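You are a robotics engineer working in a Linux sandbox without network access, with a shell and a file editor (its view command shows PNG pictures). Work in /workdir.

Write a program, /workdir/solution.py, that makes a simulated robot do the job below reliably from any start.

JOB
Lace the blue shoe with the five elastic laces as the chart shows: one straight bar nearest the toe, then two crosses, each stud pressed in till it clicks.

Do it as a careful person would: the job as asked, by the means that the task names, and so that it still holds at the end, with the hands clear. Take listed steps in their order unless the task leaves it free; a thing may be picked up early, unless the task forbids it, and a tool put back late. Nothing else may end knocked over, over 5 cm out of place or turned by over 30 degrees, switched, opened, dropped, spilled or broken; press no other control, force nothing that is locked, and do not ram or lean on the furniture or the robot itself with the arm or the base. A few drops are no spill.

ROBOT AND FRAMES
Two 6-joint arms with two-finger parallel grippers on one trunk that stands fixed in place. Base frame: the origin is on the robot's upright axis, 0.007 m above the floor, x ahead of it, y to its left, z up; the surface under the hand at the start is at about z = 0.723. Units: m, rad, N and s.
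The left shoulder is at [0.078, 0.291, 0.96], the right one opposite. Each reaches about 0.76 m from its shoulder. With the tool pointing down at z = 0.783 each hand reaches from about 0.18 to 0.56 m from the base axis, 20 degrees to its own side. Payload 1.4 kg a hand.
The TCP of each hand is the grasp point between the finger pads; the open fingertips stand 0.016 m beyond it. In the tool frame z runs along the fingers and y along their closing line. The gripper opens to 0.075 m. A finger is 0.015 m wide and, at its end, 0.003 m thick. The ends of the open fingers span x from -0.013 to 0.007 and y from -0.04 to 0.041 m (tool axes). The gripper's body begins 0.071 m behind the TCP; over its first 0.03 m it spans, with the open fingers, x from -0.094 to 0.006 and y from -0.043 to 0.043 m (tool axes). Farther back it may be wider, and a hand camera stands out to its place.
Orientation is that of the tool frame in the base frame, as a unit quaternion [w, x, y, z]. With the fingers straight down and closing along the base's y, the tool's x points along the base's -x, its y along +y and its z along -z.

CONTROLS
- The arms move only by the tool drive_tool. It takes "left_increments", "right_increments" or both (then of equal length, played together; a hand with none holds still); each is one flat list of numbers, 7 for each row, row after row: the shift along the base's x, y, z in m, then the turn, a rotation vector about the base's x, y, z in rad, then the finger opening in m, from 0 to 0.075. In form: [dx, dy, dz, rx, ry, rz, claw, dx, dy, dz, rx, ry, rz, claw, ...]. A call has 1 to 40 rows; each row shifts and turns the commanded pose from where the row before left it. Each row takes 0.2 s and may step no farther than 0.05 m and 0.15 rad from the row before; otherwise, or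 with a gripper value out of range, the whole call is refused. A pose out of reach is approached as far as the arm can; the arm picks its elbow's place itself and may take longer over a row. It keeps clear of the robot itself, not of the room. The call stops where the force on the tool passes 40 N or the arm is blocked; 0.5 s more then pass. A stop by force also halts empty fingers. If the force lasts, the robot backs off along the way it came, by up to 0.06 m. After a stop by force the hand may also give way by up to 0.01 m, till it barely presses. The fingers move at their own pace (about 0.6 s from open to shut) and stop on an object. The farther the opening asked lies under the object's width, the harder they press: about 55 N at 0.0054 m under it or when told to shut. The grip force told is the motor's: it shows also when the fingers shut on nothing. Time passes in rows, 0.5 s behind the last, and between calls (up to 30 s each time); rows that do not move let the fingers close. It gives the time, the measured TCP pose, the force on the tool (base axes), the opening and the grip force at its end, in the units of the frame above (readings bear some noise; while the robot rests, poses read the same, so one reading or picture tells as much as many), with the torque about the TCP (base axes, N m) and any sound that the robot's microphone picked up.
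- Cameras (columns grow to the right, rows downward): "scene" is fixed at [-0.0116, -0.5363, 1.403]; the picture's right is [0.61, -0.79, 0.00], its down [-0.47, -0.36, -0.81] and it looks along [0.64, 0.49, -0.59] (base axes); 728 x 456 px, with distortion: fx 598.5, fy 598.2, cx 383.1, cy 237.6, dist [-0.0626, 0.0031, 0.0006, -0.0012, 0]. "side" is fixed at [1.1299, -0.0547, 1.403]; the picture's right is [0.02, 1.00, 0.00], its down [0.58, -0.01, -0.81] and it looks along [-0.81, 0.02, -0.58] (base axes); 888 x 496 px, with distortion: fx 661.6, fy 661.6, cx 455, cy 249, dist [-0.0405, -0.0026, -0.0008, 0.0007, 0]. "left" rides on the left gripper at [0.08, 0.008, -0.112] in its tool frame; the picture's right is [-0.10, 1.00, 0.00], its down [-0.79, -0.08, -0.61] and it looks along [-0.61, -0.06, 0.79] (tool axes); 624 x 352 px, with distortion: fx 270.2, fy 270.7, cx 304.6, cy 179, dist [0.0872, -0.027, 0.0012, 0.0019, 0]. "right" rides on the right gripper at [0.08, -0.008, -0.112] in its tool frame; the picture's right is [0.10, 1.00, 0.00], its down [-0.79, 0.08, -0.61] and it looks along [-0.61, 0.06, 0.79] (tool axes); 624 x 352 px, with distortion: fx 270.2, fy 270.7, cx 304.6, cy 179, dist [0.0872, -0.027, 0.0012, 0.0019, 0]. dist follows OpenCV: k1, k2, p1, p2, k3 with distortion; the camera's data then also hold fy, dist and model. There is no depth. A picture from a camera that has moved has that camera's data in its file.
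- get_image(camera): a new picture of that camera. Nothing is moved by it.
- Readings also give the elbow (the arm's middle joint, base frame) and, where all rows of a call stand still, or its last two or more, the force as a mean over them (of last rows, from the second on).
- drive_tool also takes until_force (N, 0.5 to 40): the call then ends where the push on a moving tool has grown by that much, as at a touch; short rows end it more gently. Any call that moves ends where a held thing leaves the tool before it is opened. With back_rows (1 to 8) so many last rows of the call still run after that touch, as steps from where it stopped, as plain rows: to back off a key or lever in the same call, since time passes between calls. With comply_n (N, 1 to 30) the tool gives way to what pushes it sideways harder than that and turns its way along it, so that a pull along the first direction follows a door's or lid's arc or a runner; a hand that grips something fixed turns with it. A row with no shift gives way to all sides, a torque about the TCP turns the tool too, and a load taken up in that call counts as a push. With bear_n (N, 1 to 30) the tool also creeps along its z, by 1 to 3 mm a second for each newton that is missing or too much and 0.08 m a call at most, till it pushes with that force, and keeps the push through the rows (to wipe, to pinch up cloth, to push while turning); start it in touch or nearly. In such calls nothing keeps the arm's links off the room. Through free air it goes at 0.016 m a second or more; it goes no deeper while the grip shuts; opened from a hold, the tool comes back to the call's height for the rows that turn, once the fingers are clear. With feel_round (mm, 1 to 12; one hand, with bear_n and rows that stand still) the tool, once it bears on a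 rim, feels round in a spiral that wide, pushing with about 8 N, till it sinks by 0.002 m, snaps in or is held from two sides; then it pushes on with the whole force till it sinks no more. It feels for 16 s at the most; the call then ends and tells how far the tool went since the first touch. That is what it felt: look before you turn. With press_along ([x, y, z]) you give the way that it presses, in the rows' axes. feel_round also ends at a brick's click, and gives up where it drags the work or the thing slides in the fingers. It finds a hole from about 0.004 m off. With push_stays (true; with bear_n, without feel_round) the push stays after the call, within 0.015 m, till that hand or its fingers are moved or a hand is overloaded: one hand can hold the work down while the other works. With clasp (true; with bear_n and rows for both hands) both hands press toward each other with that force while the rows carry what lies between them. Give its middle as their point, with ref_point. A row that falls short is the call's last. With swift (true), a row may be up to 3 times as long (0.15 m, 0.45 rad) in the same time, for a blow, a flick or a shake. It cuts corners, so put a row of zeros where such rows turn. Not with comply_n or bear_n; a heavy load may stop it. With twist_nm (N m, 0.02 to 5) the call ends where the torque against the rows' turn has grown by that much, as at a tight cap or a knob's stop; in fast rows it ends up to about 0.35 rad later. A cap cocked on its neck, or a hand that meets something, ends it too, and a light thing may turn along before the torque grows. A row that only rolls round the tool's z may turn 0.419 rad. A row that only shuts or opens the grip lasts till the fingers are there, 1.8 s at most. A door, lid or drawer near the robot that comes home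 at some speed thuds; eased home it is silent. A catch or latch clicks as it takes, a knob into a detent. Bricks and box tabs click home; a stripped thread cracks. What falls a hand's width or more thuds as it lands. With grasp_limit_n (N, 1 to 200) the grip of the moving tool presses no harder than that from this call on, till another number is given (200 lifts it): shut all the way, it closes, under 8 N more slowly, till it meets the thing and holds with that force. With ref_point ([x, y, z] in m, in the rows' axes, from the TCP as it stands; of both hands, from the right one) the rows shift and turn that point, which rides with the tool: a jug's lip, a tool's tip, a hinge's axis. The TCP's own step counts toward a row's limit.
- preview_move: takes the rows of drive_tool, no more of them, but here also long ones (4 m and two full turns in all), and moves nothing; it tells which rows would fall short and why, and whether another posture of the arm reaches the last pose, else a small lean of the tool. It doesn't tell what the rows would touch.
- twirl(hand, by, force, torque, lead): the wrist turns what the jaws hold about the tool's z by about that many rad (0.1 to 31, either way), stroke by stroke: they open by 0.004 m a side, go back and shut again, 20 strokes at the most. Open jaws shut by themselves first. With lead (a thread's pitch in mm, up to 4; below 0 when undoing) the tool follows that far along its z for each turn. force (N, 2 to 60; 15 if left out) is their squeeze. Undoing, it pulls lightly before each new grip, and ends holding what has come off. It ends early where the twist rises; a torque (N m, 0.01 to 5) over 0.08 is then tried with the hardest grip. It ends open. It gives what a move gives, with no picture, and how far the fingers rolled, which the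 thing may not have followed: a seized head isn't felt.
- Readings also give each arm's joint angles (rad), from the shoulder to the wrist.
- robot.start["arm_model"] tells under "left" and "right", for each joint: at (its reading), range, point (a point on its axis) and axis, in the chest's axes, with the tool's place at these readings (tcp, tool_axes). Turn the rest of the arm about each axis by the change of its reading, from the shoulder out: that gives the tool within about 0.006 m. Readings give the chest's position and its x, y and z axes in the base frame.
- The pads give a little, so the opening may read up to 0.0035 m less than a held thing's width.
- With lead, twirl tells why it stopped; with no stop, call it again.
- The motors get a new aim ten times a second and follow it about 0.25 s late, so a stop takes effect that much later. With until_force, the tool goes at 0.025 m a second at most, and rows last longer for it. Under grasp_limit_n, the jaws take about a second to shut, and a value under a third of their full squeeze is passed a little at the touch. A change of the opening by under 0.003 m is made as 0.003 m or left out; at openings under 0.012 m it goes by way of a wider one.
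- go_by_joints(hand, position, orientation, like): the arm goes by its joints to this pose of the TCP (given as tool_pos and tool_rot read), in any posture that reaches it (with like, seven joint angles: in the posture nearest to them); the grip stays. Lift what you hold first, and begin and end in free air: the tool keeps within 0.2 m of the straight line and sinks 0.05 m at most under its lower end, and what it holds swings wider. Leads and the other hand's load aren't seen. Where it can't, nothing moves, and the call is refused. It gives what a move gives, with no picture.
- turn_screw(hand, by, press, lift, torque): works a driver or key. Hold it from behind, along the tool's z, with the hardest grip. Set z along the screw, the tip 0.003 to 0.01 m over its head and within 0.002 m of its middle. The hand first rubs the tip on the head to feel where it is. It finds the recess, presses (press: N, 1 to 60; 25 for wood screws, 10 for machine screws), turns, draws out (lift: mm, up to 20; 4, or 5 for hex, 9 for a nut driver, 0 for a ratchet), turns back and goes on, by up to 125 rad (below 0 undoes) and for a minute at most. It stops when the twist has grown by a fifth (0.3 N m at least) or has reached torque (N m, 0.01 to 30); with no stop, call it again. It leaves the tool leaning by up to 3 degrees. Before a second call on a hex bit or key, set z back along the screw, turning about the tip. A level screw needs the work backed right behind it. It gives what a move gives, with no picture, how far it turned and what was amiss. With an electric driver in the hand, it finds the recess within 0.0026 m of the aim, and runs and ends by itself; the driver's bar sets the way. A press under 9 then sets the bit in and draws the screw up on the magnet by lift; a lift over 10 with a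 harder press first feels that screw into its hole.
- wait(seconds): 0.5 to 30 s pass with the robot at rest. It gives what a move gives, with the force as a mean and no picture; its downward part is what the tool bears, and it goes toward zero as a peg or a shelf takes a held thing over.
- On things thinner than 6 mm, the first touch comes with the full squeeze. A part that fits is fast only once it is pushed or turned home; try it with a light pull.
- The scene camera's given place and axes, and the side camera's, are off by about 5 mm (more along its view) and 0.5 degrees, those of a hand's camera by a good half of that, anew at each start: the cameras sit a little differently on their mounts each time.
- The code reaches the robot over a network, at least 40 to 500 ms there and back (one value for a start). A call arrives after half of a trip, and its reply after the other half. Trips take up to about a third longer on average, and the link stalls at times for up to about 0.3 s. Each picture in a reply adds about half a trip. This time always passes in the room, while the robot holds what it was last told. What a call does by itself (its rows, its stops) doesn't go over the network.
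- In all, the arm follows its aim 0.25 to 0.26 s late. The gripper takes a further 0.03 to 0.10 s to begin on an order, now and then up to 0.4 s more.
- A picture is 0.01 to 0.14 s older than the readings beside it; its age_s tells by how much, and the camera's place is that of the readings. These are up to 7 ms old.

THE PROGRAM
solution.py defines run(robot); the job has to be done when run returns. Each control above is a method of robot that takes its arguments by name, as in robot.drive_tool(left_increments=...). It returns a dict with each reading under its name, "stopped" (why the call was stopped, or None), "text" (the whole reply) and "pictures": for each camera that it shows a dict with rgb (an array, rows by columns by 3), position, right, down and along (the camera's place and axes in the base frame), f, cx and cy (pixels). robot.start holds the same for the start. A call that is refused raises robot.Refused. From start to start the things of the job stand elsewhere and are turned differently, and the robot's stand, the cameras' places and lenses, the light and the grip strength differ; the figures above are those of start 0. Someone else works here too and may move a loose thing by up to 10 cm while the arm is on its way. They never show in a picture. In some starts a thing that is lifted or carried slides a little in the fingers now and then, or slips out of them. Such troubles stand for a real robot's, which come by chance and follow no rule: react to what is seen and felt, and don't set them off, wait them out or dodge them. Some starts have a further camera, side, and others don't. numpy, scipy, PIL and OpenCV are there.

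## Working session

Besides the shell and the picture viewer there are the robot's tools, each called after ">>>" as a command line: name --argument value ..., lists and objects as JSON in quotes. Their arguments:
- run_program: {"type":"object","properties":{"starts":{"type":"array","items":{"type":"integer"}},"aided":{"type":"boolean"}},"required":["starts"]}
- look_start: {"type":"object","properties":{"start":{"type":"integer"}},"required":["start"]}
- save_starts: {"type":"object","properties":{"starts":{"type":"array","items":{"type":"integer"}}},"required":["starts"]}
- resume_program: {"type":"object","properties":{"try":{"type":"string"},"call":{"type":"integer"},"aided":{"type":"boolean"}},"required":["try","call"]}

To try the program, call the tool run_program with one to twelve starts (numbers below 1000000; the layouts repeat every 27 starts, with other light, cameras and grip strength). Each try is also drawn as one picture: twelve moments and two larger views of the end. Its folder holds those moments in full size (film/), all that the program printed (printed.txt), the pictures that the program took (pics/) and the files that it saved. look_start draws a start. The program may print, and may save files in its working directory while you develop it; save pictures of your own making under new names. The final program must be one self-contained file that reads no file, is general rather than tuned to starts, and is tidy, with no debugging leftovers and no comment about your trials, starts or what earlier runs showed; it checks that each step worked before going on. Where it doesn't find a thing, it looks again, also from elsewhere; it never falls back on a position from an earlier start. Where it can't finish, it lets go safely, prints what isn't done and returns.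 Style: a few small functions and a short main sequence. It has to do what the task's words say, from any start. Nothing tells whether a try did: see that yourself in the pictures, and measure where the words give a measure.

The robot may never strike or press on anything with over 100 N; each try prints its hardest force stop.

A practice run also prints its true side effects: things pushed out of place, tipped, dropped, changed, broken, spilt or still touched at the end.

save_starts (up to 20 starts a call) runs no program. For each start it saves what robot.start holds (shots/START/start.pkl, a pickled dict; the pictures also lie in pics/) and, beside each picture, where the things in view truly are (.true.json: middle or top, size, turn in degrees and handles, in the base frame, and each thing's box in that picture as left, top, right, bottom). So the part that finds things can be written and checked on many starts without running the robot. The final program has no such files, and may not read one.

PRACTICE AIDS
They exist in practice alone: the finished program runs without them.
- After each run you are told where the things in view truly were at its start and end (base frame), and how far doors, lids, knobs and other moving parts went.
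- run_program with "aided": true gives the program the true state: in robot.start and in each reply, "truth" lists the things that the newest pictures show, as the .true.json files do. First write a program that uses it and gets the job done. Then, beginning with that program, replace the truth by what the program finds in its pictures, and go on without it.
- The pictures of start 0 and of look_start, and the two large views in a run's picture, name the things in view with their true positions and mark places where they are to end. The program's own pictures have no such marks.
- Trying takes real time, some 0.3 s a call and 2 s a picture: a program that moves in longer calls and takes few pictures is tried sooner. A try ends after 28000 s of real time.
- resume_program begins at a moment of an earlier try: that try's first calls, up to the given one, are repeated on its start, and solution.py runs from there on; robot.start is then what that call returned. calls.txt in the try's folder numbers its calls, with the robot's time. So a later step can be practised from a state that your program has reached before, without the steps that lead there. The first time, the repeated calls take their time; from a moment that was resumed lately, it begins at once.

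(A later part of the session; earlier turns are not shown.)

```bash
cd /workdir && cat src/a_*.py src/b_arm.py
```

```text
"""Lace the blue shoe with five elastic laces: a bar at the toe, then two crosses.

One hand lifts a lace out of the holder, the right hand takes the stud that dangles
and presses it into its eyelet, then picks the other stud off the shoe and presses
that in too. Every step is aimed and checked with the hand cameras.
"""
import copy
from contextlib import suppress

import cv2
import numpy as np
from scipy.ndimage import map_coordinates
from scipy.optimize import least_squares
from scipy.spatial import cKDTree
from scipy.spatial.transform import Rotation

MM = 1e-3
DEG = np.pi / 180
AHEAD, LEFT, UP = np.eye(3)


class Trouble(Exception):
    """A step did not work out."""


# ---------------------------------------------------------------- geometry

def norm(v):
    return np.linalg.norm(v, axis=-1)


def dot(a, b):
    return (a * b).sum(-1)


def unit(v):
    v = np.asarray(v, float)
    return v / np.maximum(norm(v), 1e-12)[..., None]


def turn(rotvec):
    rotvec = np.asarray(rotvec, float)
    return Rotation.from_rotvec(rotvec.reshape(-1, 3)).as_matrix().reshape(rotvec.shape + (3,))


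def rotvec(R):
    return Rotation.from_matrix(R.reshape(-1, 3, 3)).as_rotvec().reshape(R.shape[:-1])


def axes(z, x):
    """Rotation with this z axis and its x axis as near to x as can be."""
    z, x = np.broadcast_arrays(unit(z), np.asarray(x, float))
    x = unit(x - z * dot(x, z)[..., None])
    return np.stack([x, np.cross(z, x), z], -1)


def grid(*ranges):
    return np.stack(np.meshgrid(*ranges, indexing="ij"), -1).reshape(-1, len(ranges))


def circle(radius, count):
    angle = np.arange(count) * 2 * np.pi / count
    return radius * np.stack([np.cos(angle), np.sin(angle), 0 * angle], -1)


def sphere(count):
    z, angle = np.linspace(-1, 1, count + 2)[1:-1], 2.39996 * np.arange(count)
    return np.c_[np.sqrt(1 - z * z) * np.cos(angle), np.sqrt(1 - z * z) * np.sin(angle), z]


class Pose:
    """A rigid transform, or an array of them."""

    def __init__(self, p=(0, 0, 0), R=np.eye(3)):
        p = np.asarray(p, float)
        shape = np.broadcast_shapes(p.shape[:-1], R.shape[:-2])
        self.p = np.array(np.broadcast_to(p, shape + (3,)))
        self.R = np.array(np.broadcast_to(R, shape + (3, 3)))
        self.x, self.y, self.z = np.moveaxis(self.R, -1, 0)

    def __matmul__(self, other):
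        return Pose(self.p + (self.R @ other.p[..., None])[..., 0], self.R @ other.R)

    def __call__(self, points):
        return points @ np.swapaxes(self.R, -1, -2) + (self.p[..., None, :] if np.ndim(points) > 1 else self.p)

    def __getitem__(self, index):
        return Pose(self.p[index], self.R[index])

    def __add__(self, shift):
        return Pose(self.p + shift, self.R)

    def inverse(self):
        back = np.swapaxes(self.R, -1, -2)
        return Pose(-(back @ self.p[..., None])[..., 0], back)

    def nudged(self, change):
        return Pose(self.p + change[..., :3], turn(change[..., 3:]) @ self.R)


def meeting(points, ways):
    """The place nearest to lines through these points along these unit ways."""
    across = np.eye(3) - ways[:, :, None] * ways[:, None]
    return np.linalg.solve(across.sum(0), (across @ points[..., None]).sum(0))[:, 0]


def slid(thing, change):
    """A level thing shifted and turned by (x, y, z, yaw)."""
    return Pose(thing.p + change[..., :3], turn(UP * change[..., 3:]) @ thing.R)


def fit(residuals, spread, guess=None, rounds=25):
    """Robust least squares for parameters expected within `spread` of zero."""
    spread = np.asarray(spread, float)
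    start = np.zeros(len(spread)) if guess is None else guess / spread
    found = least_squares(lambda x: np.r_[np.ravel(residuals(x * spread)), x], start,
                          loss="soft_l1", max_nfev=rounds, ftol=1e-5)
    return found.x * spread


def anneal(score, tries, spread, rounds=15, keep=60):
    """The parameters with the best score, and that score, bred from `tries` by ever smaller random steps."""
    dice = np.random.default_rng(0)
    for size in np.geomspace(1, 0.03, rounds):
        scores = np.concatenate([score(part) for part in np.array_split(tries, len(tries) // 4000 + 1)])
        best = tries[np.argsort(-scores)[:keep]]
        tries = np.vstack([best, *(best + size * dice.normal(0, spread, (12, *best.shape)))])
    return best[0], scores.max()


# ---------------------------------------------------------------- arms

SHOULDER_OUT, UPPER_ARM, FOREARM, FOREARM_BEND, WRIST = 0.02, 0.264, 0.25224, 0.2402, 0.074
TCP_FROM_WRIST = np.array([0.044, 0, 0.1663])
JOINTS = [0, 1, 3, 4, 5, 6]
STIFFNESS = np.array([80, 80, 80, 12, 12, 11])
FRICTION_LAG = np.array([[7, 22, 14, 12, 19, 14], [-7, -29, -18, -14, -16, -14]]) * 1e-3
GEAR_PLAY = np.array([3.1, 1.5, 0.6, 1, 1.8, 1.2]) * 1e-3


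def sag(q):
    """How far the arm's weight bends each joint beyond its reading."""
    _, lift, elbow, wrist, swing, _ = np.moveaxis(q, -1, 0)
    pitch = lift + elbow + wrist
    fore = 5.2 * np.sin(lift + elbow - FOREARM_BEND) + 1.7 * np.sin(pitch)
    return 1e-3 * np.stack([0 * lift, 9 * np.sin(lift) + fore, fore, 10 * np.sin(pitch),
                            -6.5 * np.cos(pitch) * np.cos(swing), 0 * lift], -1)


class Arm:
    """Kinematics and motion of one arm. Joint friction is met by commanding each joint a little ahead."""

    def __init__(self, robot, side):
        self.robot, self.side = robot, side
        self.sign = 1 if side == "right" else -1
        self.base = np.array([0.06, -0.3 * self.sign, 0.96])
        self.low, self.high = np.array(robot.start["arm_model"][side]["range"])[JOINTS].T
        self.set_errors(np.zeros(14))
        self.lag = FRICTION_LAG.copy()
        self.mount = self.held = None
        self.claw, self.clicked = 0.075, False
        self.command = np.array(robot.start[side + "_joint angles"])[JOINTS]
        self.read(robot.start)

    def forward(self, q):
        q = np.moveaxis(q, -1, 0)[..., None]
        out = AHEAD * np.cos(q[0]) + LEFT * np.sin(self.sign * q[0])

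        def link(angle):
            return out * np.sin(angle) + UP * np.cos(angle)

        pitch = q[1] + q[2] + q[3]
        wrist = (self.base + SHOULDER_OUT * out + UPPER_ARM * link(q[1])
                 + FOREARM * link(q[1] + q[2] - FOREARM_BEND) + WRIST * link(pitch))
        z = link(pitch) * np.sin(q[4]) + self.sign * np.cross(UP, out) * np.cos(q[4])
        x = link(pitch + np.pi / 2)
        R = axes(z, x * np.cos(q[5]) + self.sign * np.cross(z, x) * np.sin(q[5]))
        return Pose(wrist + R @ TCP_FROM_WRIST, R)

    def solve(self, pose):
        """Joint readings for a true pose, and the angle to spare before a limit (below 0: out of reach)."""
        pose = self.stand.inverse() @ pose @ self.hand.inverse()
        wrist = pose.p - pose.R @ TCP_FROM_WRIST - self.base
        out = unit(wrist * [1, 1, 0])
        pitch = np.arctan2(dot(pose.z, out), pose.z[..., 2]) % (2 * np.pi)
        x = out * np.cos(pitch)[..., None] - UP * np.sin(pitch)[..., None]
        roll = self.sign * np.arctan2(dot(np.cross(x, pose.x), pose.z), dot(x, pose.x))
        swing = np.arccos(np.clip(self.sign * dot(pose.z, np.cross(UP, out)), -1, 1))
        far = dot(wrist, out) - SHOULDER_OUT - WRIST * np.sin(pitch)
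        high = wrist[..., 2] - WRIST * np.cos(pitch)
        stretch = (far ** 2 + high ** 2 - UPPER_ARM ** 2 - FOREARM ** 2) / (2 * UPPER_ARM * FOREARM)
        bend = np.arccos(np.clip(stretch, -1, 0.955))
        lift = np.arctan2(far, high) - np.arctan2(FOREARM * np.sin(bend), UPPER_ARM + FOREARM * np.cos(bend))
        elbow = bend + FOREARM_BEND
        q = np.stack([self.sign * np.arctan2(out[..., 1], out[..., 0]), lift, elbow,
                      pitch - lift - elbow, swing, roll], -1)
        q -= self.offset + sag(q - self.offset)
        spare = np.minimum(q - self.low, self.high - q).min(-1)
        return q, np.minimum.reduce([spare, 3 * (0.957 - stretch), np.sin(swing) - 0.35])

    def jacobian(self, q):
        here, moved = self.forward(q), self.forward(q + 1e-5 * np.eye(6))
        return np.c_[moved.p - here.p, rotvec(moved.R @ here.R.T)].T / 1e-5

    def true_pose(self, q):
        return self.stand @ self.forward(q + self.offset + sag(q)) @ self.hand

    def set_errors(self, errors):
        """Take on the joints' offsets (6), the hand's own (6) and the lean of the arm's base (2)."""
        self.offset = errors[:6]
        self.hand = Pose(MM * np.array([-0.8, 0, -0.7])).nudged(errors[6:12])
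        self.stand = Pose(R=turn([errors[12], errors[13] - 0.017, 0]))
        middle = np.array([0, 0.5, 1.7, 1.1, np.pi / 2, 0])
        self.stand += self.forward(middle).p - self.true_pose(middle).p

    @property
    def pose(self):
        return self.true_pose(self.q)

    @property
    def holding(self):
        return self.held is not None and 7.5 * MM < self.width < 12 * MM

    def read(self, reply):
        q = np.array(reply[self.side + "_joint angles"])[JOINTS]
        J = self.jacobian(q)[:3]
        rest = reply[self.side + "_tool_pos"] - self.forward(q).p
        q += J.T @ np.linalg.solve(J @ J.T + 0.03 * np.eye(3), rest)
        self.q = q - np.clip(self.command - q, -GEAR_PLAY, GEAR_PLAY)
        self.width = reply[self.side + "_grip_width"]
        self.clicked |= "snap" in reply["text"] or "click" in reply["text"]
        self.reply = reply

    def drive(self, commands, **options):
        """Send joint commands, one a row, as the tool increments that they amount to."""
        path = [self.command]
        for q in np.clip(commands, self.low + 0.02, self.high - 0.02):
            a, b = self.forward(path[-1]), self.forward(q)
            parts = int(max(norm(b.p - a.p) / 0.045, norm(rotvec(b.R @ a.R.T)) / 0.135)) + 1
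            path += list(np.linspace(path[-1], q, parts + 1)[1:])
        poses = self.forward(np.array(path))
        rows = np.c_[np.diff(poses.p, axis=0), rotvec(poses.R[1:] @ poses.inverse().R[:-1]),
                     np.full(len(path) - 1, self.claw)]
        for first in range(0, len(rows), 40):
            options[self.side + "_increments"] = rows[first:first + 40].ravel().tolist()
            self.command = path[min(first + 40, len(rows))]
            self.read(self.robot.drive_tool(**options))
            note_move(self)
            if self.reply["stopped"] or "out of reach" in self.reply["text"]:
                self.command = self.q
                self.anchor()
                raise Trouble(f"the {self.side} arm was stopped")

    def anchor(self):
        """Make the commanded pose known again, as the robot may have changed it."""
        q, here = self.q, self.forward(self.q)
        with suppress(self.robot.Refused):
            reply = self.robot.go_by_joints(
                hand=self.side, position=here.p.tolist(), like=np.insert(q, 2, 0).tolist(),
                orientation=np.roll(Rotation.from_matrix(here.R).as_quat(), 1).tolist())
            self.command = q
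            self.read(reply)

    def follow(self, path, **options):
        """Move through joint readings, and learn how far each joint trails its command."""
        lead, last, commands = self.command - self.q, self.q, [self.command]
        way = np.zeros(6)
        for q in path:
            moving = abs(q - last) > 0.001
            way = np.where(moving, np.sign(q - last), way)
            lead = np.where(moving, np.where(way > 0, *self.lag), lead)
            last = np.where(moving, q, last)
            commands.append(q + lead)
        before, (*commands, end) = self.q, commands
        easing = [end + (commands[-1] - end) * left for left in (0.4, 0.18, 0.07, 0, 0)]
        self.drive(commands[1:] + easing, **options)
        trail = self.command - self.q
        for k, sense in enumerate((1, -1)):
            known = (way == sense) & ((sense * (self.q - before) > 0.002) | (sense * (trail - self.lag[k]) > 0))
            ratio = np.clip(trail / FRICTION_LAG[k], 0.4, 2.0)
            self.lag[k] += 0.35 * known * (ratio * FRICTION_LAG[k] - self.lag[k])

    def line(self, goal, step=0.035, about=np.zeros(3)):
        """Poses on the way to the goal, with the tool's point `about` going straight and easing in."""
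        here = self.pose
        shift, spin = goal(about) - here(about), rotvec(goal.R @ here.R.T)
        count = int(1.25 * max(norm(shift) / step, norm(spin) / 0.125)) + 1
        t = np.interp(np.arange(1, count + 1) / count, [0, 0.6, 0.8, 1], [0, 0.74, 0.93, 1])[:, None]
        R = turn(spin * t) @ here.R
        return Pose(here(about) + shift * t - R @ about, R)

    def move(self, goal, step=0.035, about=np.zeros(3), **options):
        path, spare = self.solve(self.line(goal, step, about))
        if spare[-1] < 0:
            raise Trouble(f"the {self.side} hand cannot reach there")
        self.follow(path, **options)

    def settle(self, goal, within=0.7 * MM, tries=4):
        """Creep to a pose till the readings agree with it; tells how far off it stays."""
        for _ in range(tries):
            self.move(goal, step=0.008)
            note("settle", (goal.inverse() @ self.pose).p / MM, (self.q - self.solve(goal)[0]) * 1e3)
            if norm(self.pose.p - goal.p) < within:
                break
        return norm(self.pose.p - goal.p)

    def grip(self, **options):
        self.claw = 0
        self.drive([self.command], **options)

    def release(self, opening):
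        """Open the fingers, which may make the robot shift the commanded pose."""
        self.claw, self.held = opening, None
        self.read(self.robot.drive_tool(**{self.side + "_increments": [0] * 6 + [opening]}))
        note_move(self)
        self.anchor()

    def look(self):
        view = View(self.robot.get_image(camera=self.side)["pictures"][self.side])
        if self.mount is None:
            self.mount = self.forward(self.q).inverse() @ view.pose
        view.pose, view.q, view.tool, view.width = self.pose @ self.mount, self.q, self.pose, self.width
        note_view(self, view)
        return view


# ---------------------------------------------------------------- pictures

class View:
    """A picture with its camera's pose and lens."""

    def __init__(self, picture):
        self.rgb = np.asarray(picture["rgb"], np.float32)
        self.pose = Pose(picture["position"], axes(picture["along"], picture["right"]))
        self.focal = np.array([picture["f"], picture.get("fy", picture["f"])])
        self.centre = np.array([picture["cx"], picture["cy"]])
        self.dist = np.array(picture.get("dist", np.zeros(5)), float)

    def at(self, pose):
        view = copy.copy(self)
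        view.pose = pose
        return view

    def project(self, points):
        local = (points - self.pose.p) @ self.pose.R
        x, y = np.moveaxis(local[..., :2] / np.maximum(local[..., 2:], 1e-3), -1, 0)
        k1, k2, p1, p2, k3 = self.dist
        r = np.minimum(x * x + y * y, 3)
        gain = 1 + r * (k1 + r * (k2 + r * k3))
        return self.centre + self.focal * np.stack([x * gain + 2 * p1 * x * y + p2 * (r + 2 * x * x),
                                                    y * gain + 2 * p2 * x * y + p1 * (r + 2 * y * y)], -1)

    def rays(self, pixels):
        flat = ((np.asarray(pixels, float) - self.centre) / self.focal).reshape(-1, 1, 2)
        flat = cv2.undistortPoints(flat, np.eye(3), self.dist)[:, 0]
        return unit(np.c_[flat, np.ones(len(flat))] @ self.pose.R.T)

    def pixel_size(self, points):
        return (points - self.pose.p) @ self.pose.z / self.focal[0]


def realign(view, thing, marks, found, spread):
    """A level thing slid so that its marks come to the pixels where they were found."""
    pixels = np.reshape(list(found.values()), (-1, 2))
    return slid(thing, fit(lambda x: view.project(slid(thing, x)(marks[list(found)])) - pixels, spread))


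def sample(image, pixels, order=1):
    return map_coordinates(image, [pixels[..., 1], pixels[..., 0]], order=order)


def blur(image, sigma):
    return cv2.GaussianBlur(np.asarray(image, np.float32), (0, 0), sigma)


def edges(image, pixels, normals, span):
    """Where the image rises most steeply along each normal, and how steeply (0 where there is no edge)."""
    steps = np.arange(-span, span + 0.01, 0.05)
    slope = np.gradient(sample(image, pixels[:, None] + steps[:, None] * normals[:, None], 3), 0.05, axis=1)
    best = slope.argmax(1)
    return pixels + steps[best, None] * normals, slope.max(1) * (abs(steps[best]) < span - 0.12)


# ---------------------------------------------------------------- the hand

# Straight edges of a finger's outline: x, distance from its pad, z (tool frame).
FINGER_EDGES = MM * np.array([[(-36, 1.24, -20), (-8.39, -0.26, 11)], [(-2.5, 0.14, 16), (6.5, 0.11, 16)],
                              [(6.5, 0.11, 16), (6.5, 2.2, 16)], [(6.89, 3.05, 14), (6.87, 6.29, -4)],
                              [(7.15, 8.4, -14), (7.1, 14.33, -28)]])
FINGER_SAMPLES = (24, 8, 3, 16, 12)
FINGERTIP = np.array([1, 0, 15]) * MM
SIGHT = unit([-0.53, 0, 0.85])


def finger_outline(view, width, side):
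    """Pixels on the outline of one finger, with their outward normals; the view is in the tool frame."""
    def pixels(slide):
        points = np.vstack([a + (b - a) * (np.arange(1, n + 1)[:, None] / (n + 1) + slide)
                            for (a, b), n in zip(FINGER_EDGES, FINGER_SAMPLES)])
        return view.project((points + LEFT * width / 2) * [1, side, 1])

    along = pixels(0.01) - pixels(0)
    return pixels(0), unit(along[:, ::-1] * [side, -side])


def calibrate_camera(arm, view):
    """Find where the hand's camera truly sits, from the outline of the open fingers."""
    image = blur(np.log(view.rgb[..., 1] + 10), 0.7)

    def outlines(change):
        return [finger_outline(view.at(arm.mount.nudged(change)), arm.width, side) for side in (-1, 1)]

    def pixels(change):
        return np.vstack([p for p, _ in outlines(change)])

    shifts, rough = grid(range(-18, 19), range(-18, 19))[:, None], []
    for p, n in outlines(np.zeros(6)):
        contrast = sample(image, p + shifts + 1.5 * n) - sample(image, p + shifts - 1.5 * n)
        rough.append(p + shifts[np.minimum(contrast, 0.5).mean(1).argmax()])
    spread = [5 * MM] * 3 + [0.003] * 3
    change = fit(lambda c: (pixels(c) - np.vstack(rough)) / 3, spread)
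    for span in (3, 1.5):
        normals = np.vstack([n for _, n in outlines(change)])
        seen, slope = edges(np.exp(image), pixels(change), normals, span)
        change = fit(lambda c: dot(pixels(c) - seen, normals)[slope > 3] / 0.3, spread, change)
    agree = np.mean((abs(dot(pixels(change) - seen, normals)) < 0.5) & (slope > 3))
    note("camera", arm.side, change * 1e3, agree)
    if agree > 0.8:
        arm.mount = arm.mount.nudged(change)
    return agree > 0.8


def finger_back(z):
    return np.interp(z, [-0.07, -0.055, -0.02, 0.016], [-0.095, -0.085, -0.036, -0.004])


def finger_thickness(z):
    return np.interp(z, [-0.07, -0.012, 0.016], [0.03, 0.0077, 0.0027])


def hand_points(opening):
    """Points on the fingers, the gripper's body, its camera and the wrist (tool frame)."""
    points = []
    for z in np.array([16, 12, 7, 1, -7, -17, -30, -45, -58]) * MM:
        for x in np.linspace(finger_back(z), 0.007, 5):
            points += [(x, side * (opening / 2 + t), z) for side in (-1, 1) for t in (0, finger_thickness(z))]
    return np.vstack([points, grid([-0.094, -0.044, 0.006], [-0.048, 0, 0.048], [-0.071, -0.1]),
                      grid([0.07, 0.11], [-0.024, 0.024], [-0.098, -0.138]),
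                      grid([-0.1, -0.005], [-0.04, 0.04], [-0.15, -0.2])])


def finger_distance(points, opening):
    """Distance of points (tool frame) from the nearer finger."""
    x, y, z = np.moveaxis(points, -1, 0)
    inward = abs(y) - opening / 2
    return np.maximum.reduce([x - 0.007, 0.75 * (finger_back(z) - x), z - 0.016,
                              -inward, inward - finger_thickness(z)])
```

```bash
cd /workdir && cat src/c_shoe.py src/d_stud.py src/e_find.py
```

```text
# ---------------------------------------------------------------- the studs and the shoe

# Stud frame: origin in the middle of the head, z along the peg, x along the cord.
HEAD_RADIUS, HEAD_HALF, BEVEL = 6 * MM, 5.3 * MM, 0.8 * MM
PEG_RADIUS, PEG_TIP = 1.9 * MM, np.array([0, 0, 11]) * MM
CORD_RADIUS, CORD_LEVEL, LACE_LENGTH = 1.7 * MM, 2.5 * MM, 62 * MM
HEAD_POINTS = np.vstack([circle(HEAD_RADIUS, 12) + UP * z for z in (-HEAD_HALF, 0, HEAD_HALF)])
STUD_POINTS = np.r_[HEAD_POINTS, [PEG_TIP]]

# Shoe frame: origin at the root of the tongue, x toward the heel, z up. Eyelets 0 to 4 run
# from the toe to the heel on the side of -y, and 5 to 9 face them.
EYELET_PLACES = MM * np.array([(8.77, 21.75, 12.45), (24.21, 21.60, 20.68), (39.48, 21.23, 29.20),
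                               (54.80, 20.31, 37.47), (71.70, 21.65, 39.99)])
EYELET_NORMALS = np.array([(-0.43, 0.12, 0.89), (-0.48, 0.20, 0.85), (-0.48, 0.30, 0.83),
                           (-0.37, 0.50, 0.79), (-0.26, 0.70, 0.66)])
EYELETS = Pose(np.r_[EYELET_PLACES * [1, -1, 1], EYELET_PLACES],
               axes(-np.r_[EYELET_NORMALS * [1, -1, 1], EYELET_NORMALS], AHEAD))
PARTNERS = [5, 7, 6, 9, 8, 0, 2, 1, 4, 3]
SEATED_STUDS = EYELETS @ Pose(-UP * HEAD_HALF)
RING_RADIUS = 4.4 * MM
INSTEP = np.array([42, 0, 27]) * MM
TABLE_BELOW_SHOE = 79 * MM

# The upper: at each x, its distance from a line 25 mm under the origin, every 10 degrees from the top down.
UPPER_X = MM * np.array([-78, -62, -40, -20, 0, 10, 25, 40, 55, 70, 85, 100, 130, 175, 200])
UPPER_RADIUS = MM * np.array([
    [1, 1, 1, 1, 2, 2, 3, 4, 5, 8],
    [20, 20, 20, 21, 22, 24, 25, 27, 29, 30],
    [28, 29, 30, 31, 32, 35, 37, 38, 39, 40],
    [32, 33, 34, 35, 37, 40, 42, 44, 44, 44],
    [36, 36, 38, 39, 41, 44, 46, 47, 47, 46],
    [40, 41, 42, 44, 45, 46, 47, 47, 47, 46],
    [49, 49, 50, 51, 51, 50, 48, 47, 47, 46],
    [57, 58, 58, 57, 55, 51, 48, 46, 45, 44],
    [67, 67, 65, 60, 56, 51, 48, 45, 42, 41],
    [75, 74, 68, 61, 55, 51, 47, 44, 42, 40],
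    [85, 85, 73, 62, 54, 49, 46, 43, 40, 39],
    [83, 85, 79, 64, 53, 47, 44, 41, 38, 37],
    [79, 81, 80, 70, 53, 47, 42, 38, 36, 34],
    [95, 95, 85, 66, 53, 47, 41, 37, 34, 32],
    [1, 1, 1, 1, 2, 2, 3, 4, 5, 8]])
UPPER_STEEPNESS = np.sqrt(1 + np.gradient(UPPER_RADIUS, UPPER_X, axis=0).clip(-1, 1) ** 2
                          + np.gradient(np.log(UPPER_RADIUS), 10 * DEG, axis=1).clip(-2, 0.5) ** 2)


def shoe_distance(points):
    """Distance of points (shoe frame) from the shoe and the board that holds it."""
    x, y, z = np.moveaxis(points, -1, 0)
    where = [np.interp(x, UPPER_X, range(len(UPPER_X))), np.arctan2(abs(y), z + 0.025) / (10 * DEG)]
    radius, steepness = (map_coordinates(table, where, order=1, mode="nearest")
                         for table in (UPPER_RADIUS, UPPER_STEEPNESS))
    beyond = x - x.clip(UPPER_X[0], UPPER_X[-1])
    upper = (np.sqrt(y ** 2 + (z + 0.025) ** 2 + beyond ** 2) - radius) / steepness
    board = np.maximum.reduce([z + 0.038, abs(y) - 0.085, abs(x - 0.06) - 0.18])
    return np.minimum(upper, board)


def facing(view, shoe, eyelets, least):
    placed = shoe @ EYELETS
    return [e for e in eyelets if unit(placed.p[e] - view.pose.p) @ placed.z[e] > least]


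def ring_candidates(view, shoe, eyelets, span):
    """Bright rings within `span` pixels of where each eyelet is expected: eyelet numbers and pixels."""
    pad = span + 40
    image = np.pad(blur(np.log(view.rgb[..., :2].min(-1) + 15), 0.5), pad, mode="edge")
    found = []
    for e in facing(view, shoe, eyelets, 0.35):
        eyelet = shoe @ EYELETS[e]
        middle = view.project(eyelet.p)
        if (middle < 0).any() or (middle > view.rgb.shape[1::-1]).any():
            continue
        ring, cloth = (np.array([image[v - span:v + span + 1, u - span:u + span + 1]
                                 for u, v in view.project(eyelet(circle(r, 12))).round().astype(int) + pad])
                       for r in (3.5 * MM, 5.8 * MM))
        score = blur(np.sort(np.minimum(ring - cloth, 0.7), axis=0)[:10].mean(0), 0.8)
        peaks = np.argwhere((score == cv2.dilate(score, np.ones((7, 7)))) & (score > 0.22))
        found += [(e, *(middle + peak[::-1] - span)) for peak in peaks]
    found = np.reshape(found, (-1, 3))
    return found[:, 0].astype(int), found[:, 1:]


def ring_centre(view, eyelet, pixel):
    """The centre of a ring to a fraction of a pixel, or None where its rim is not clear."""
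    rim = view.project(eyelet(circle(RING_RADIUS, 24))) - view.project(eyelet.p)
    normals = unit((np.roll(rim, -1, 0) - np.roll(rim, 1, 0))[:, ::-1] * [1, -1])
    normals *= np.sign(dot(normals, rim))[:, None]
    left, top = np.maximum(pixel.astype(int) - 20, 0)
    patch = view.rgb[top:top + 41, left:left + 41]
    if min(patch.shape[:2]) < 10:
        return None
    pixel = pixel - (left, top)
    for span in (2, 1.3):
        seen, slope = edges(-patch[..., 0], pixel + rim, normals, span)
        outside = pixel + rim + 2 * normals
        clear = (slope > 6) & (sample(patch[..., 2], outside) > 1.2 * sample(patch[..., 0], outside))
        if clear.sum() < 16:
            return None
        A, b = np.c_[normals, np.ones(24)][clear], dot(seen - pixel - rim, normals)[clear]
        change = np.linalg.lstsq(A, b, rcond=None)[0]
        pixel = pixel + change[:2]
    return pixel + (left, top) if np.std(A @ change - b) < 0.45 else None


def agreeing(number, pixel, expected, span):
    """Of marks found near their expected pixels, those that are off in the same way: {number: pixel}."""
    if not len(number):
        return {}
    shift = pixel - expected[number]
    apart = norm(shift[:, None] - shift) / (2.5 + span / 6)
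    best = (np.exp(-apart ** 2).sum(1) - 0.5 * norm(shift) / span).argmax()
    return {int(number[k]): pixel[k] for k in np.argsort(-apart[best]) if apart[best, k] < 1.3}


def find_eyelets(view, shoe, eyelets, span):
    """The eyelets that show near their expected places: {number: pixel}."""
    rough = agreeing(*ring_candidates(view, shoe, eyelets, span), view.project(shoe(EYELETS.p)), span)
    found = {e: ring_centre(view, shoe @ EYELETS[e], pixel) for e, pixel in rough.items()}
    return {e: pixel for e, pixel in found.items() if pixel is not None}


# ---------------------------------------------------------------- studs in pictures

ZOOM = 3


class Patch:
    """A part of a picture as two maps: the distance to anything orange, and to an edge of it."""

    def __init__(self, view, point, reach):
        self.view, self.size = view, view.pixel_size(point)
        half = int(reach / self.size) + 1
        self.corner = view.project(point).round() - half
        rgb = cv2.getRectSubPix(view.rgb, (2 * half + 1,) * 2, tuple(self.corner + half))
        rgb = blur(cv2.resize(rgb, None, fx=ZOOM, fy=ZOOM, interpolation=cv2.INTER_CUBIC), 1.6)
        self.to_orange = self.distances(warm(rgb))
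        lines = cv2.Canny(rgb.clip(0, 255).astype(np.uint8), 10, 20, L2gradient=True) > 0
        self.to_edge = blur(self.distances(lines & (self.to_orange < self.size)), 0.7)

    def distances(self, mask):
        return cv2.distanceTransform((~mask).astype(np.uint8), cv2.DIST_L2, 5).clip(0, 999) * self.size / ZOOM

    def lookup(self, points):
        pixels = (self.view.project(points) - self.corner + 0.5) * ZOOM - 0.5
        pixels = pixels.clip(0, len(self.to_edge) - 1)
        return sample(self.to_edge, pixels), sample(self.to_orange, pixels, 0)


def stud_outline(stud, eye):
    """Points on the edges of studs as seen from `eye`, and the weight of each as evidence."""
    sight = unit(stud.p - eye)
    along = dot(sight, stud.z)[..., None]
    across, facing_eye = np.sqrt(1 - along ** 2), Pose(stud.p, axes(stud.z, -np.sign(along) * sight))
    arc = (circle(HEAD_RADIUS - BEVEL, 18) + UP * (HEAD_HALF - BEVEL))[np.arange(-4, 5)]
    sides = grid([0], [BEVEL - HEAD_RADIUS, HEAD_RADIUS - BEVEL], [-3 * MM, 0, 3 * MM])
    head = facing_eye(np.r_[arc, -arc, sides])
    rims = np.r_[arc * [1, 1, -1], arc * [-1, 1, 1]] * 1.11

    def aside(points):
        offset = points - stud.p[..., None, :]
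        return offset - sight[..., None, :] * dot(offset, sight[..., None, :])[..., None]

    peg = np.r_[grid([0], [-PEG_RADIUS, PEG_RADIUS], [7 * MM, 8.7 * MM]), [PEG_TIP] * 2]
    cord = stud(grid(MM * np.array([8, 10, 12]), [0], [CORD_LEVEL]))
    flank = CORD_RADIUS * unit(np.cross(stud.x, sight))[..., None, :]
    cord_shows = 0.7 * np.clip(norm(aside(cord)) / MM - 7, 0, 1)
    peg_shows = np.clip(((peg[:, 2] - HEAD_HALF) * across - HEAD_RADIUS * abs(along)) / MM - 0.5, 0, 1)
    apart = np.minimum(3 * across, 1)
    inner = 0.5 * apart * np.minimum(3 * abs(along), 1) * np.ones(9)
    weights = [np.ones(18) + 0 * along, apart * np.ones(6), inner * (along > 0), inner * (along < 0),
               peg_shows, cord_shows, cord_shows]
    points = [head + BEVEL * unit(aside(head)), facing_eye(np.r_[rims, peg]), cord + flank, cord - flank]
    return np.concatenate(points, -2), np.concatenate(weights, -1)


def stud_score(stud, patches, shows=lambda points: 1, strict=1.5):
    """How well studs in these poses match the pictures; about 1 for a stud in plain view."""
    total = 0
    for patch in patches:
        points, weights = stud_outline(stud, patch.view.pose.p)
        to_edge, to_orange = patch.lookup(points)
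        match = 1.2 / (1 + (to_edge / (0.6 * MM)) ** 2) - 0.2 - np.clip(to_orange / MM - 0.5, 0, strict)
        total = total + dot(match, weights * shows(points)) / 26
    return total / len(patches)


def fit_stud(views, guess, shift, spin, **options):
    """The stud's pose within about `shift` and `spin` (along its own axes) of the guess, and its score."""
    patches = [Patch(view, guess.p, 0.02 + 2 * np.max(shift)) for view in views]
    spread = np.r_[shift * np.ones(3), spin * np.ones(3)]

    def placed(x):
        return guess @ Pose().nudged(x * spread)

    def score(x):
        return stud_score(placed(x), patches, **options) - 0.01 * dot(x, x)

    x, _ = anneal(score, np.random.default_rng(0).normal(size=(4000, 6)), 0.4)
    return placed(x), stud_score(placed(x), patches, **options)


def refind(view, stud):
    """The stud shifted across the line of sight to where the picture shows it."""
    steps = np.arange(-5, 5.1, 0.25) * MM
    tries = stud + grid(steps, steps, [0]) @ axes(stud.p - view.pose.p, view.pose.x).T
    scores = stud_score(tries, [Patch(view, stud.p, 0.025)], strict=0.3)
    best = np.argmax(scores - (norm(tries.p - stud.p) / 0.012) ** 2)
    note_draw(view, tries[best])
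    note("refind", (tries.p[best] - stud.p) @ view.pose.R * 1e3, scores[best])
    if scores[best] < 0.2:
        raise Trouble("the stud is not where it was")
    return tries[best]


def spot(views, places, known=()):
    """The place where the pictures most agree on a stud's head other than the known ones, and how clear it is."""
    total = 0
    for view in views:
        r, g, b = np.moveaxis(blur(view.rgb, 1), -1, 0)
        image = np.clip(np.minimum(r - g, 2 * (g - b)) / (r + 30), 0, 1)
        for head in known:
            cv2.fillConvexPoly(image, cv2.convexHull(view.project(head).round().astype(np.int32)), 0)
        pixels, size = view.project(places)[:, None], view.pixel_size(places)[:, None, None]
        inner, outer = (np.sort(sample(image, pixels + circle(radius, 10)[:, :2] / size, 0), 1)
                        for radius in (4.5 * MM, 8.5 * MM))
        total = total + np.sqrt(np.maximum(inner[:, :6].mean(1) - outer[:, 3:8].mean(1), 0))
    note("spot", places[total.argmax()] * 1e3, total.max() / len(views))
    return places[total.argmax()], total.max() / len(views)


def find_stud(views, near):
    """The pose of a stud that lies any way round near a place, and its score."""
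    patches = [Patch(view, near, 0.025) for view in views]
    tips = np.repeat(sphere(300), 8, 0)
    tries = Pose(near, axes(tips, np.random.default_rng(0).normal(size=tips.shape)))
    scores, found = stud_score(tries, patches), []
    for _ in range(8):
        guess = tries[scores.argmax()]
        scores[tips @ guess.z > 0.75] = -np.inf
        found.append(fit_stud(views, guess, 1.5 * MM, [0.35, 0.35, 1.5]))
    note("find_stud", [(s.z.round(1).tolist(), round(float(c), 2)) for s, c in sorted(found, key=lambda f: -f[1])[:5]])
    return max(found, key=lambda pair: pair[1] - 0.04 * pair[0].z @ UP)


# ---------------------------------------------------------------- finding the shoe and the holder

# Holder frame: origin amid the studs' heads, x along the laces. Lace k has the studs k and k + 5.
HOLDER_STUDS = Pose(grid([-0.031, 0.031], 0.042 * np.arange(-2, 3), [0]),
                    axes(-UP, np.repeat([AHEAD, -AHEAD], 5, 0)))
TABLE_BELOW_HOLDER = 20 * MM
TABLE_ABOUT = 0.73


def blue(rgb):
    r, g, b = np.moveaxis(rgb, -1, 0)
    return (b > 1.15 * r) & (b > 1.05 * g)


def grey(rgb):
    r, g, b = np.moveaxis(rgb, -1, 0)
    return (rgb.max(-1) < 135) & (g < 1.1 * np.maximum(r, b)) & (np.ptp(rgb, axis=-1) < 0.4 * g)


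def warm(rgb):
    r, g, b = np.moveaxis(rgb, -1, 0)
    return (r > 1.15 * g + 3) & (r > 1.5 * b + 4)


def orange(rgb):
    r, g, b = np.moveaxis(rgb, -1, 0)
    return warm(rgb) & (g > 1.3 * b)


def shoe_looks():
    """Points of the shoe on its board, each with the colour test that it should pass (+1) or fail (-1)."""
    angle = np.arange(10) * 10 * DEG
    half = np.stack(np.broadcast_arrays(UPPER_X[:, None], UPPER_RADIUS * np.sin(angle),
                                        UPPER_RADIUS * np.cos(angle) - 0.025), -1)[1:-1, 1::3].reshape(-1, 3)
    along = np.linspace(-0.09, 0.21, 9)
    return [(np.r_[half, half * [1, -1, 1]], blue, 1), (grid(along, [-0.072, 0.072], [-0.058]), warm, 1),
            (grid(along, [-0.125, 0.125], [-0.079]), blue, -1), (grid(along, [-0.125, 0.125], [-0.079]), warm, -1)]


def holder_looks(laces):
    """The same for the holder with these laces in it."""
    across = HOLDER_STUDS.p[laces, 1]
    between = grid([-0.04, 0, 0.03], 0.042 * np.array([-2.4, -1.5, -0.5, 0.5, 1.5, 2.4]), [-0.006])
    return [(grid([-0.034, -0.028, 0.028, 0.034], np.r_[across - 0.003, across + 0.003], [0]), orange, 1),
            (between, grey, 0.7), (between, warm, -0.5), (grid([-0.08], [-0.08, 0, 0.08], [-0.02]), grey, -0.2),
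            (grid([-0.03, 0.03], [-0.135, 0.135], [-0.02]), grey, -0.3)]


def find_thing(views, looks, level, leeway=0.06):
    """The pose on the table that best gives a thing its looks in the pictures, and how well the best one fits."""
    maps = [[blur(test(view.rgb), 1.2) for _, test, _ in looks] for view in views]

    def placed(x):
        return slid(Pose([0, 0, level]), x)

    def matches(x):
        return np.maximum(0, [sum(weight * sample(image, view.project(placed(x)(points)), 0).mean(-1)
                                  for image, (points, _, weight) in zip(images, looks))
                              for view, images in zip(views, maps)])

    tries = grid(np.arange(0.25, 0.8, 0.008), np.arange(-0.6, 0.6, 0.008), [0], np.arange(-1, 1.01, 0.125))
    x, _ = anneal(lambda x: (matches(x) ** 2).sum(0) - (x[:, 2] / leeway) ** 2, tries,
                  [0.006, 0.006, leeway / 15, 0.06])
    return placed(x), matches(x).max()


def thickness(view):
    """For each pixel, how many pixels it lies inside something orange."""
    return cv2.distanceTransform(warm(blur(view.rgb, 0.6)).astype(np.uint8), cv2.DIST_L2, 5) - 0.8


def find_heads(view, holder, studs, span):
    """The holder's studs that show near their expected places: {number: pixel}."""
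    cores = thickness(view) * view.pixel_size(holder.p) > 3.3 * MM
    centres = cv2.connectedComponentsWithStats(cores.astype(np.uint8))[3][1:]
    expected = view.project(holder(HOLDER_STUDS.p))
    k, near = np.nonzero(norm(expected[studs, None] - centres) < span)
    return agreeing(np.array(studs)[k], centres[near], expected, span)
```

```bash
cd /workdir && cat src/f_plan.py src/g_survey.py
```

```text
# ---------------------------------------------------------------- planning moves

OPENING = 20 * MM


class Job:
    """What is known of the work."""

    def __init__(self, robot):
        self.robot = robot
        self.left, self.right = Arm(robot, "left"), Arm(robot, "right")
        self.shoe = self.holder = None
        self.stock = list(range(5))  # the laces in the holder
        self.seated = []  # the eyelets with a stud in them
        self.astray = None  # where a lace between holder and shoe was last known to be

    def other(self, arm):
        return self.left if arm is self.right else self.right

    def ground(self, points):
        """Distance of points from the table, the shoe and the holder."""
        x, y, z = np.moveaxis(self.holder.inverse()(points), -1, 0)
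        holder = np.maximum.reduce([abs(x) - 0.055, abs(y) - 0.11, z + 0.006])
        return np.minimum.reduce([shoe_distance(self.shoe.inverse()(points)), holder, z + TABLE_BELOW_HOLDER])

    def studs(self):
        """The poses of the studs in the shoe and in the holder."""
        seated = self.shoe @ SEATED_STUDS[self.seated]
        stock = self.holder @ HOLDER_STUDS[self.stock + [k + 5 for k in self.stock]]
        return Pose(np.r_[seated.p, stock.p], np.r_[seated.R, stock.R])

    def from_studs(self, points):
        """Distance of points from the heads of those studs."""
        local = self.studs().inverse()(points.reshape(-1, 3))
        apart = np.maximum(norm(local[..., :2]) - HEAD_RADIUS, abs(local[..., 2]) - HEAD_HALF)
        return apart.min(0, initial=1).reshape(points.shape[:-1])

    def clearance(self, points):
        return np.minimum(self.ground(points), self.from_studs(points))


def strain(job, arm, tools, opening, sunk=0, other=None):
    """How awkward tool poses are: near 0 when well in reach and clear of everything, over 1 when not.

    `sunk` is how far the ground is known to lie under its model here, `other` where the other hand will be.
    """
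    spare = arm.solve(tools)[1]
    tools, shape = tools[spare > 0], hand_points(opening)
    points, from_tips = tools(shape), norm(shape - FINGERTIP)
    other_hand = cKDTree((other or job.other(arm).pose)(hand_points(job.other(arm).width)))
    gaps = [(job.ground(points) + sunk - 0.06 * from_tips).min(-1),
            finger_distance(tools.inverse()(job.studs()(HEAD_POINTS).reshape(-1, 3)), opening).min(-1, initial=1),
            (other_hand.query(points, distance_upper_bound=0.1)[0] - 0.02 - 0.15 * from_tips).min(-1) / 6]
    cost = np.full(len(spare), np.inf)
    cost[spare > 0] = np.exp(-spare[spare > 0] / 0.1) + np.exp(-np.array(gaps) / (1.2 * MM)).sum(0)
    return cost


def best_of(costs, what):
    note("   best", what, np.min(costs))
    if np.min(costs) > 6:
        raise Trouble(f"there is no room {what}")
    return np.argmin(costs)


def travel(job, arm, goal, step=0.035, sunk=0):
    """Take the fingertips to the goal, straight or in as low an arc as keeps the hand clear."""
    q, spare = arm.solve(goal)
    if spare < 0:
        raise Trouble(f"the {arm.side} hand cannot reach there")
    start, shift = arm.pose(FINGERTIP), goal(FINGERTIP) - arm.pose(FINGERTIP)
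    paths, costs = [], []
    for arc in (0, 0.006, 0.015, 0.03, 0.06, 0.1):
        count = int(1.5 * max((norm(shift) + arc) / step, norm(q - arm.q) / 0.16)) + 2
        t = np.sin(np.linspace(0, np.pi / 2, count + 1)[1:, None]) ** 2
        R = arm.true_pose(arm.q + (q - arm.q) * t).R
        path = arm.solve(Pose(start + shift * t + UP * arc * np.sin(np.pi * t) ** 0.7 - R @ FINGERTIP, R))[0]
        paths.append(np.vstack([path[:-1].clip(arm.low + 0.04, arm.high - 0.04), q]))
        tools = arm.true_pose(paths[-1][:-1])
        scraping = arm.held is not None and job.clearance((tools @ arm.held)(STUD_POINTS)).min() + sunk < MM
        costs.append(strain(job, arm, tools, max(arm.width, arm.claw), sunk).max() + 8 * arc + 0.2 * scraping)
    arm.follow(paths[best_of(np.array(costs) / 3, f"for the {arm.side} hand to get there")])


def peek(job, arm, target, way, gap, roll=0):
    """A picture of a target `gap` beyond the fingertips, looking as nearly along `way` as the arm can.

    The camera keeps to the side of the arm's base, turned by `roll`.
    """
    side = turn(UP * roll) @ unit((arm.base - target) * [1, 1, 0]) - UP
    ways = sphere(1500)
    ways = np.repeat(ways[np.argsort(-ways @ way)[:250]], 5, 0)
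    rolls = np.tile([-1, -0.5, 0, 0.5, 1], 250)
    R = axes(ways, side) @ turn(UP * rolls[:, None]) @ axes(SIGHT, AHEAD).T
    tools = Pose(target - gap * ways - R @ FINGERTIP, R)
    rise = np.min([(job.ground(target - far * ways) - job.ground(target[None])) / far for far in (0.02, 0.06)], 0)
    cost = 10 * (1 - ways @ unit(way)) + 0.2 * rolls ** 2 + 10 * np.maximum(0.3 - rise, 0)
    travel(job, arm, tools[best_of(cost + strain(job, arm, tools, arm.claw, -8 * MM), "to look")])
    return arm.look()


def all_grasps():
    """Ways to hold a stud, as its pose in the tool frame; the fingertips keep off its cord and its underside."""
    spin, tilt = grid(np.arange(0, 360, 15) * DEG, np.r_[-90:95:5, 110:270:20] * DEG).T
    R = turn(-LEFT * tilt[:, None]) @ turn(UP * spin[:, None])
    over_cord = abs(np.sin(spin)) > 0.55
    depth = np.where(over_cord, 0.3 - 1.5 * np.sin(tilt) ** 2, 2 - 3.2 * abs(np.sin(tilt)))[:, None]
    return Pose(FINGERTIP + MM * (UP * (1 - 3 * np.sin(tilt[:, None]) ** 4) - depth * R[..., 2]), R)


GRASPS = all_grasps()
SQUARE = np.r_[[np.zeros(3)], circle(6 * DEG, 4)]
ASKEW = np.r_[circle(20 * DEG, 8), circle(32 * DEG, 8)]


def best_seat(job, eyelet, grasp, leans):
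    """The handiest of these leans for a held stud with its peg in an eyelet: its cost and the stud's pose."""
    hole = job.shoe @ EYELETS[eyelet]
    spins = np.repeat(np.arange(-60, 61, 15) * DEG, len(leans))
    leans = np.tile(leans, (9, 1))
    R = axes(hole.z, job.shoe(EYELETS.p[PARTNERS[eyelet]]) - hole.p) @ turn(leans) @ turn(UP * spins[:, None])
    studs = Pose(hole.p + hole.z * MM * (5.7 - 7 * norm(leans))[:, None], R) @ Pose(-PEG_TIP)
    costs = (strain(job, job.right, studs @ grasp.inverse(), 15 * MM, 2 * MM) + spins ** 2 + 0.8 * norm(leans)
             + np.exp(-job.from_studs(studs(HEAD_POINTS)).min(1) / MM - 1))
    return costs.min(), studs[costs.argmin()]


def plan_seat(job, eyelet, grasp):
    """How to bring a held stud into an eyelet: the cost, its pose, and whether it can be pressed home from there.

    If not, it is only stood askew in the eyelet, to be gripped anew.
    """
    cost, stud = best_seat(job, eyelet, grasp, SQUARE)
    cost += grasp.z[0] ** 2 + 8 * (1 - grasp.z[2]) ** 2
    if cost > 1:
        detour, askew = best_seat(job, eyelet, grasp, ASKEW)
        if PARTNERS[eyelet] in job.seated and 0.8 + detour < cost:
            return 0.8 + detour, askew, False
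    return cost, stud, True


def choose_grasp(job, eyelet, costs):
    """The grasp that is best for both taking a stud, at these costs, and bringing it into an eyelet."""
    totals = np.full(len(costs), np.inf)
    for k in np.argsort(costs):
        if costs[k] < min(totals.min(), 6):
            totals[k] = costs[k] + min(plan_seat(job, eyelet, GRASPS[k])[0], 4)
    return GRASPS[best_of(totals, "to take hold of the stud")]


def way_back(job, arm, tool, sunk=0):
    """The clearest direction between the finger pads in which to come to a tool pose or leave it."""
    angles = np.arange(-60, 61, 15) * DEG
    ways = turn(tool.y * angles[:, None]) @ -tool.z
    costs = sum(strain(job, arm, tool + far * ways, max(arm.claw, arm.width), sunk) for far in (0.005, 0.015))
    return ways[np.argmin(costs + 0.02 * angles ** 2)]


# ---------------------------------------------------------------- measuring the work

ARM_ERRORS = [0.002, 0.012, 0.009, 0.045, 0.025, 0.04] + [0.5 * MM] * 3 + [0.004] * 3 + [0.003, 0.005]


def calibrate_arm(arm, thing, marks, sightings):
    """Fit the arm's errors and a level thing's pose to sightings of its marks: (view, {mark: pixel})."""
    def misses(x):
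        arm.set_errors(x[4:])
        cameras = arm.true_pose(np.array([view.q for view, _ in sightings])) @ arm.mount
        points = slid(thing, x[:4])(marks)
        return np.vstack([view.at(cameras[k]).project(points[list(found)]) - list(found.values())
                          for k, (view, found) in enumerate(sightings)])

    x = fit(lambda x: misses(x) / 2.5, [0.05, 0.05, 0.03, 0.3] + ARM_ERRORS)
    note("calibrated", arm.side, x * 1e3, len(misses(x)), np.median(norm(misses(x))))
    return slid(thing, x[:4]), np.median(norm(misses(x)))


def park(job, arm):
    out = turn(UP * 0.15 * arm.sign) @ AHEAD
    travel(job, arm, Pose(arm.base + 0.29 * out - 0.02 * UP, axes(0.45 * out - UP, -out)))
    arm.anchor()


def find_work(job):
    """Find the shoe and the holder roughly, and set both hand cameras right."""
    views = [View(picture) for picture in job.robot.start["pictures"].values()]
    job.shoe, _ = find_thing(views, shoe_looks(), TABLE_ABOUT + TABLE_BELOW_SHOE)
    job.holder, _ = find_thing(views, holder_looks(job.stock), TABLE_ABOUT + TABLE_BELOW_HOLDER)
    for arm in (job.left, job.right):
        park(job, arm)
    for arm in (job.left, job.right):
        for aside in (0.05, 0, 0.1, -0.05):
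            bare = np.array([0.38, -arm.sign * aside, TABLE_ABOUT])
            if calibrate_camera(arm, peek(job, arm, bare, 0.6 * unit(bare - arm.base) - UP, 0.09)):
                break
        else:
            raise Trouble(f"the {arm.side} camera does not show its fingers clearly")
        park(job, arm)


def survey_shoe(job):
    """Look at the eyelets from all sides, which gives both the shoe's pose and the right arm's errors."""
    arm, sightings, miss = job.right, [], np.inf
    ways = [(0.7, 0, 0), (0.5, -0.5, 0), (1.2, -0.6, 0.5), (2.2, 0, 0), (1.2, 0.6, -0.5), (0.7, 0.6, 0.2),
            (0.4, 0.6, 1.2), (0.1, 0, 0.6), (1.8, 0.8, 0.6), (1.8, -0.8, -0.6), (0.3, 0.5, -1), (0.4, -0.6, -1.2)]
    for ahead, aside, roll in ways * 2:
        view = peek(job, arm, job.shoe(INSTEP), job.shoe.R @ [ahead, aside, -1], 0.05 if sightings else 0.085, roll)
        found = find_eyelets(view, job.shoe, range(10), 22 if sightings else 60)
        note("survey", sorted(found))
        if len(found) >= 4 and (sightings or {0, 4} <= {e % 5 for e in found}):
            sightings.append((view, found))
            job.shoe, miss = calibrate_arm(arm, job.shoe, EYELETS.p, sightings)
        if len(sightings) >= len(ways) and miss < 1:
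            return
    raise Trouble("the eyelets cannot be made out")


def holder_view(job, arm, steep=1, aside=0, roll=0, gap=0.09):
    """Look at the holder: the view, and the studs that it shows."""
    out = unit((job.holder.p - arm.base) * [1, 1, 0])
    return peek(job, arm, job.holder.p + 0.02 * out, out + aside * np.cross(UP, out) - steep * UP, gap, roll)


def survey_holder(job):
    """Look at the laces from several sides, which gives both the holder's pose and the left arm's errors."""
    arm, sightings = job.left, []
    for steep, aside, roll in [(0.8, 0, 0), (0.8, -0.5, 0.5), (0.45, 0, 0), (0.8, 0.5, -0.5), (1.3, 0, 0)]:
        view = holder_view(job, arm, steep, aside, roll, 0.1 if sightings else 0.13)
        if not sightings:
            job.holder, _ = find_thing([view], holder_looks(job.stock), job.holder.p[2])
        found = find_heads(view, job.holder, list(range(10)), 22)
        note("survey", sorted(found))
        if len(found) >= 5:
            sightings.append((view, found))
            job.holder, miss = calibrate_arm(arm, job.holder, HOLDER_STUDS.p, sightings)


def check_holder(job, arm):
    """See where the holder stands now, and which laces are in it."""
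    for steep in (0.6, 0.9, 0.45):
        view = holder_view(job, arm, steep)
        found = find_heads(view, job.holder, list(range(10)), 22)
        laces = [k for k in range(5) if k in found and k + 5 in found]
        if laces and len(found) >= 2 * len(job.stock) - 2:
            break
        job.holder, _ = find_thing([view], holder_looks(job.stock), job.holder.p[2], 0.1 * MM)
    job.holder = realign(view, job.holder, HOLDER_STUDS.p, found, [0.02, 0.02, 0.2 * MM, 0.2])
    note("holder", job.holder.p * 1e3, sorted(found), job.stock)
    job.stock = laces
    if not laces:
        job.astray = job.holder.p
        raise Trouble("no lace is in the holder")


def resting_places(job, near, reach):
    """Places within reach of a point where a loose stud's head may lie."""
    places = near + grid(*[np.linspace(-reach, reach, 90)] * 3)
    places = places[norm(places - near) < reach]
    places = places[abs(job.ground(places) - 0.009) < 0.011]
    return places[job.clearance(places) > np.minimum(job.ground(places) - MM, 3 * MM)]


def find_loose(job, arm, target, places):
    """The pose of a stud that lies at one of these places, from views of all its sides."""
    arm.claw, views = 0.075, []
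    for ahead, aside in [(0.4, 0), (0.6, 1.3), (2, 0), (0.6, -1.3)]:
        views.append(peek(job, arm, target, job.shoe.R @ [ahead, aside, -1], 0.035))
        place, clear = spot(views, places, job.studs()(HEAD_POINTS))
        target = place if clear > 0.25 else target
    stud, score = find_stud(views, place)
    local = job.shoe.inverse() @ stud
    note("loose", local.p * 1e3, local.z, local.x, score)
    [note_draw(view, stud) for view in views]
    note_stud(stud)
    if clear < 0.2 or score < 0.3:
        raise Trouble("the loose stud cannot be made out")
    return stud


def find_dropped(job):
    """Look in ever wider circles for a lace that has slipped from a hand: the nearer arm and a stud's place."""
    for aside in [0, *circle(0.1, 5), *circle(0.2, 9)]:
        level = job.holder.p[2] + 0.03
        near = np.clip(job.astray + aside, [0.28, -0.55, level], [job.holder.p[0] - 0.03, 0.55, level])
        arm = job.left if near[1] > -0.08 else job.right
        park(job, job.other(arm))
        arm.claw = 0.015
        view = peek(job, arm, near, unit(near - arm.base) - 0.5 * UP, 0.12)
        place, clear = spot([view], resting_places(job, near, 0.14), job.studs()(HEAD_POINTS))
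        if clear > 0.45:
            return arm, place
    raise Trouble("the dropped lace is nowhere to be seen")
```

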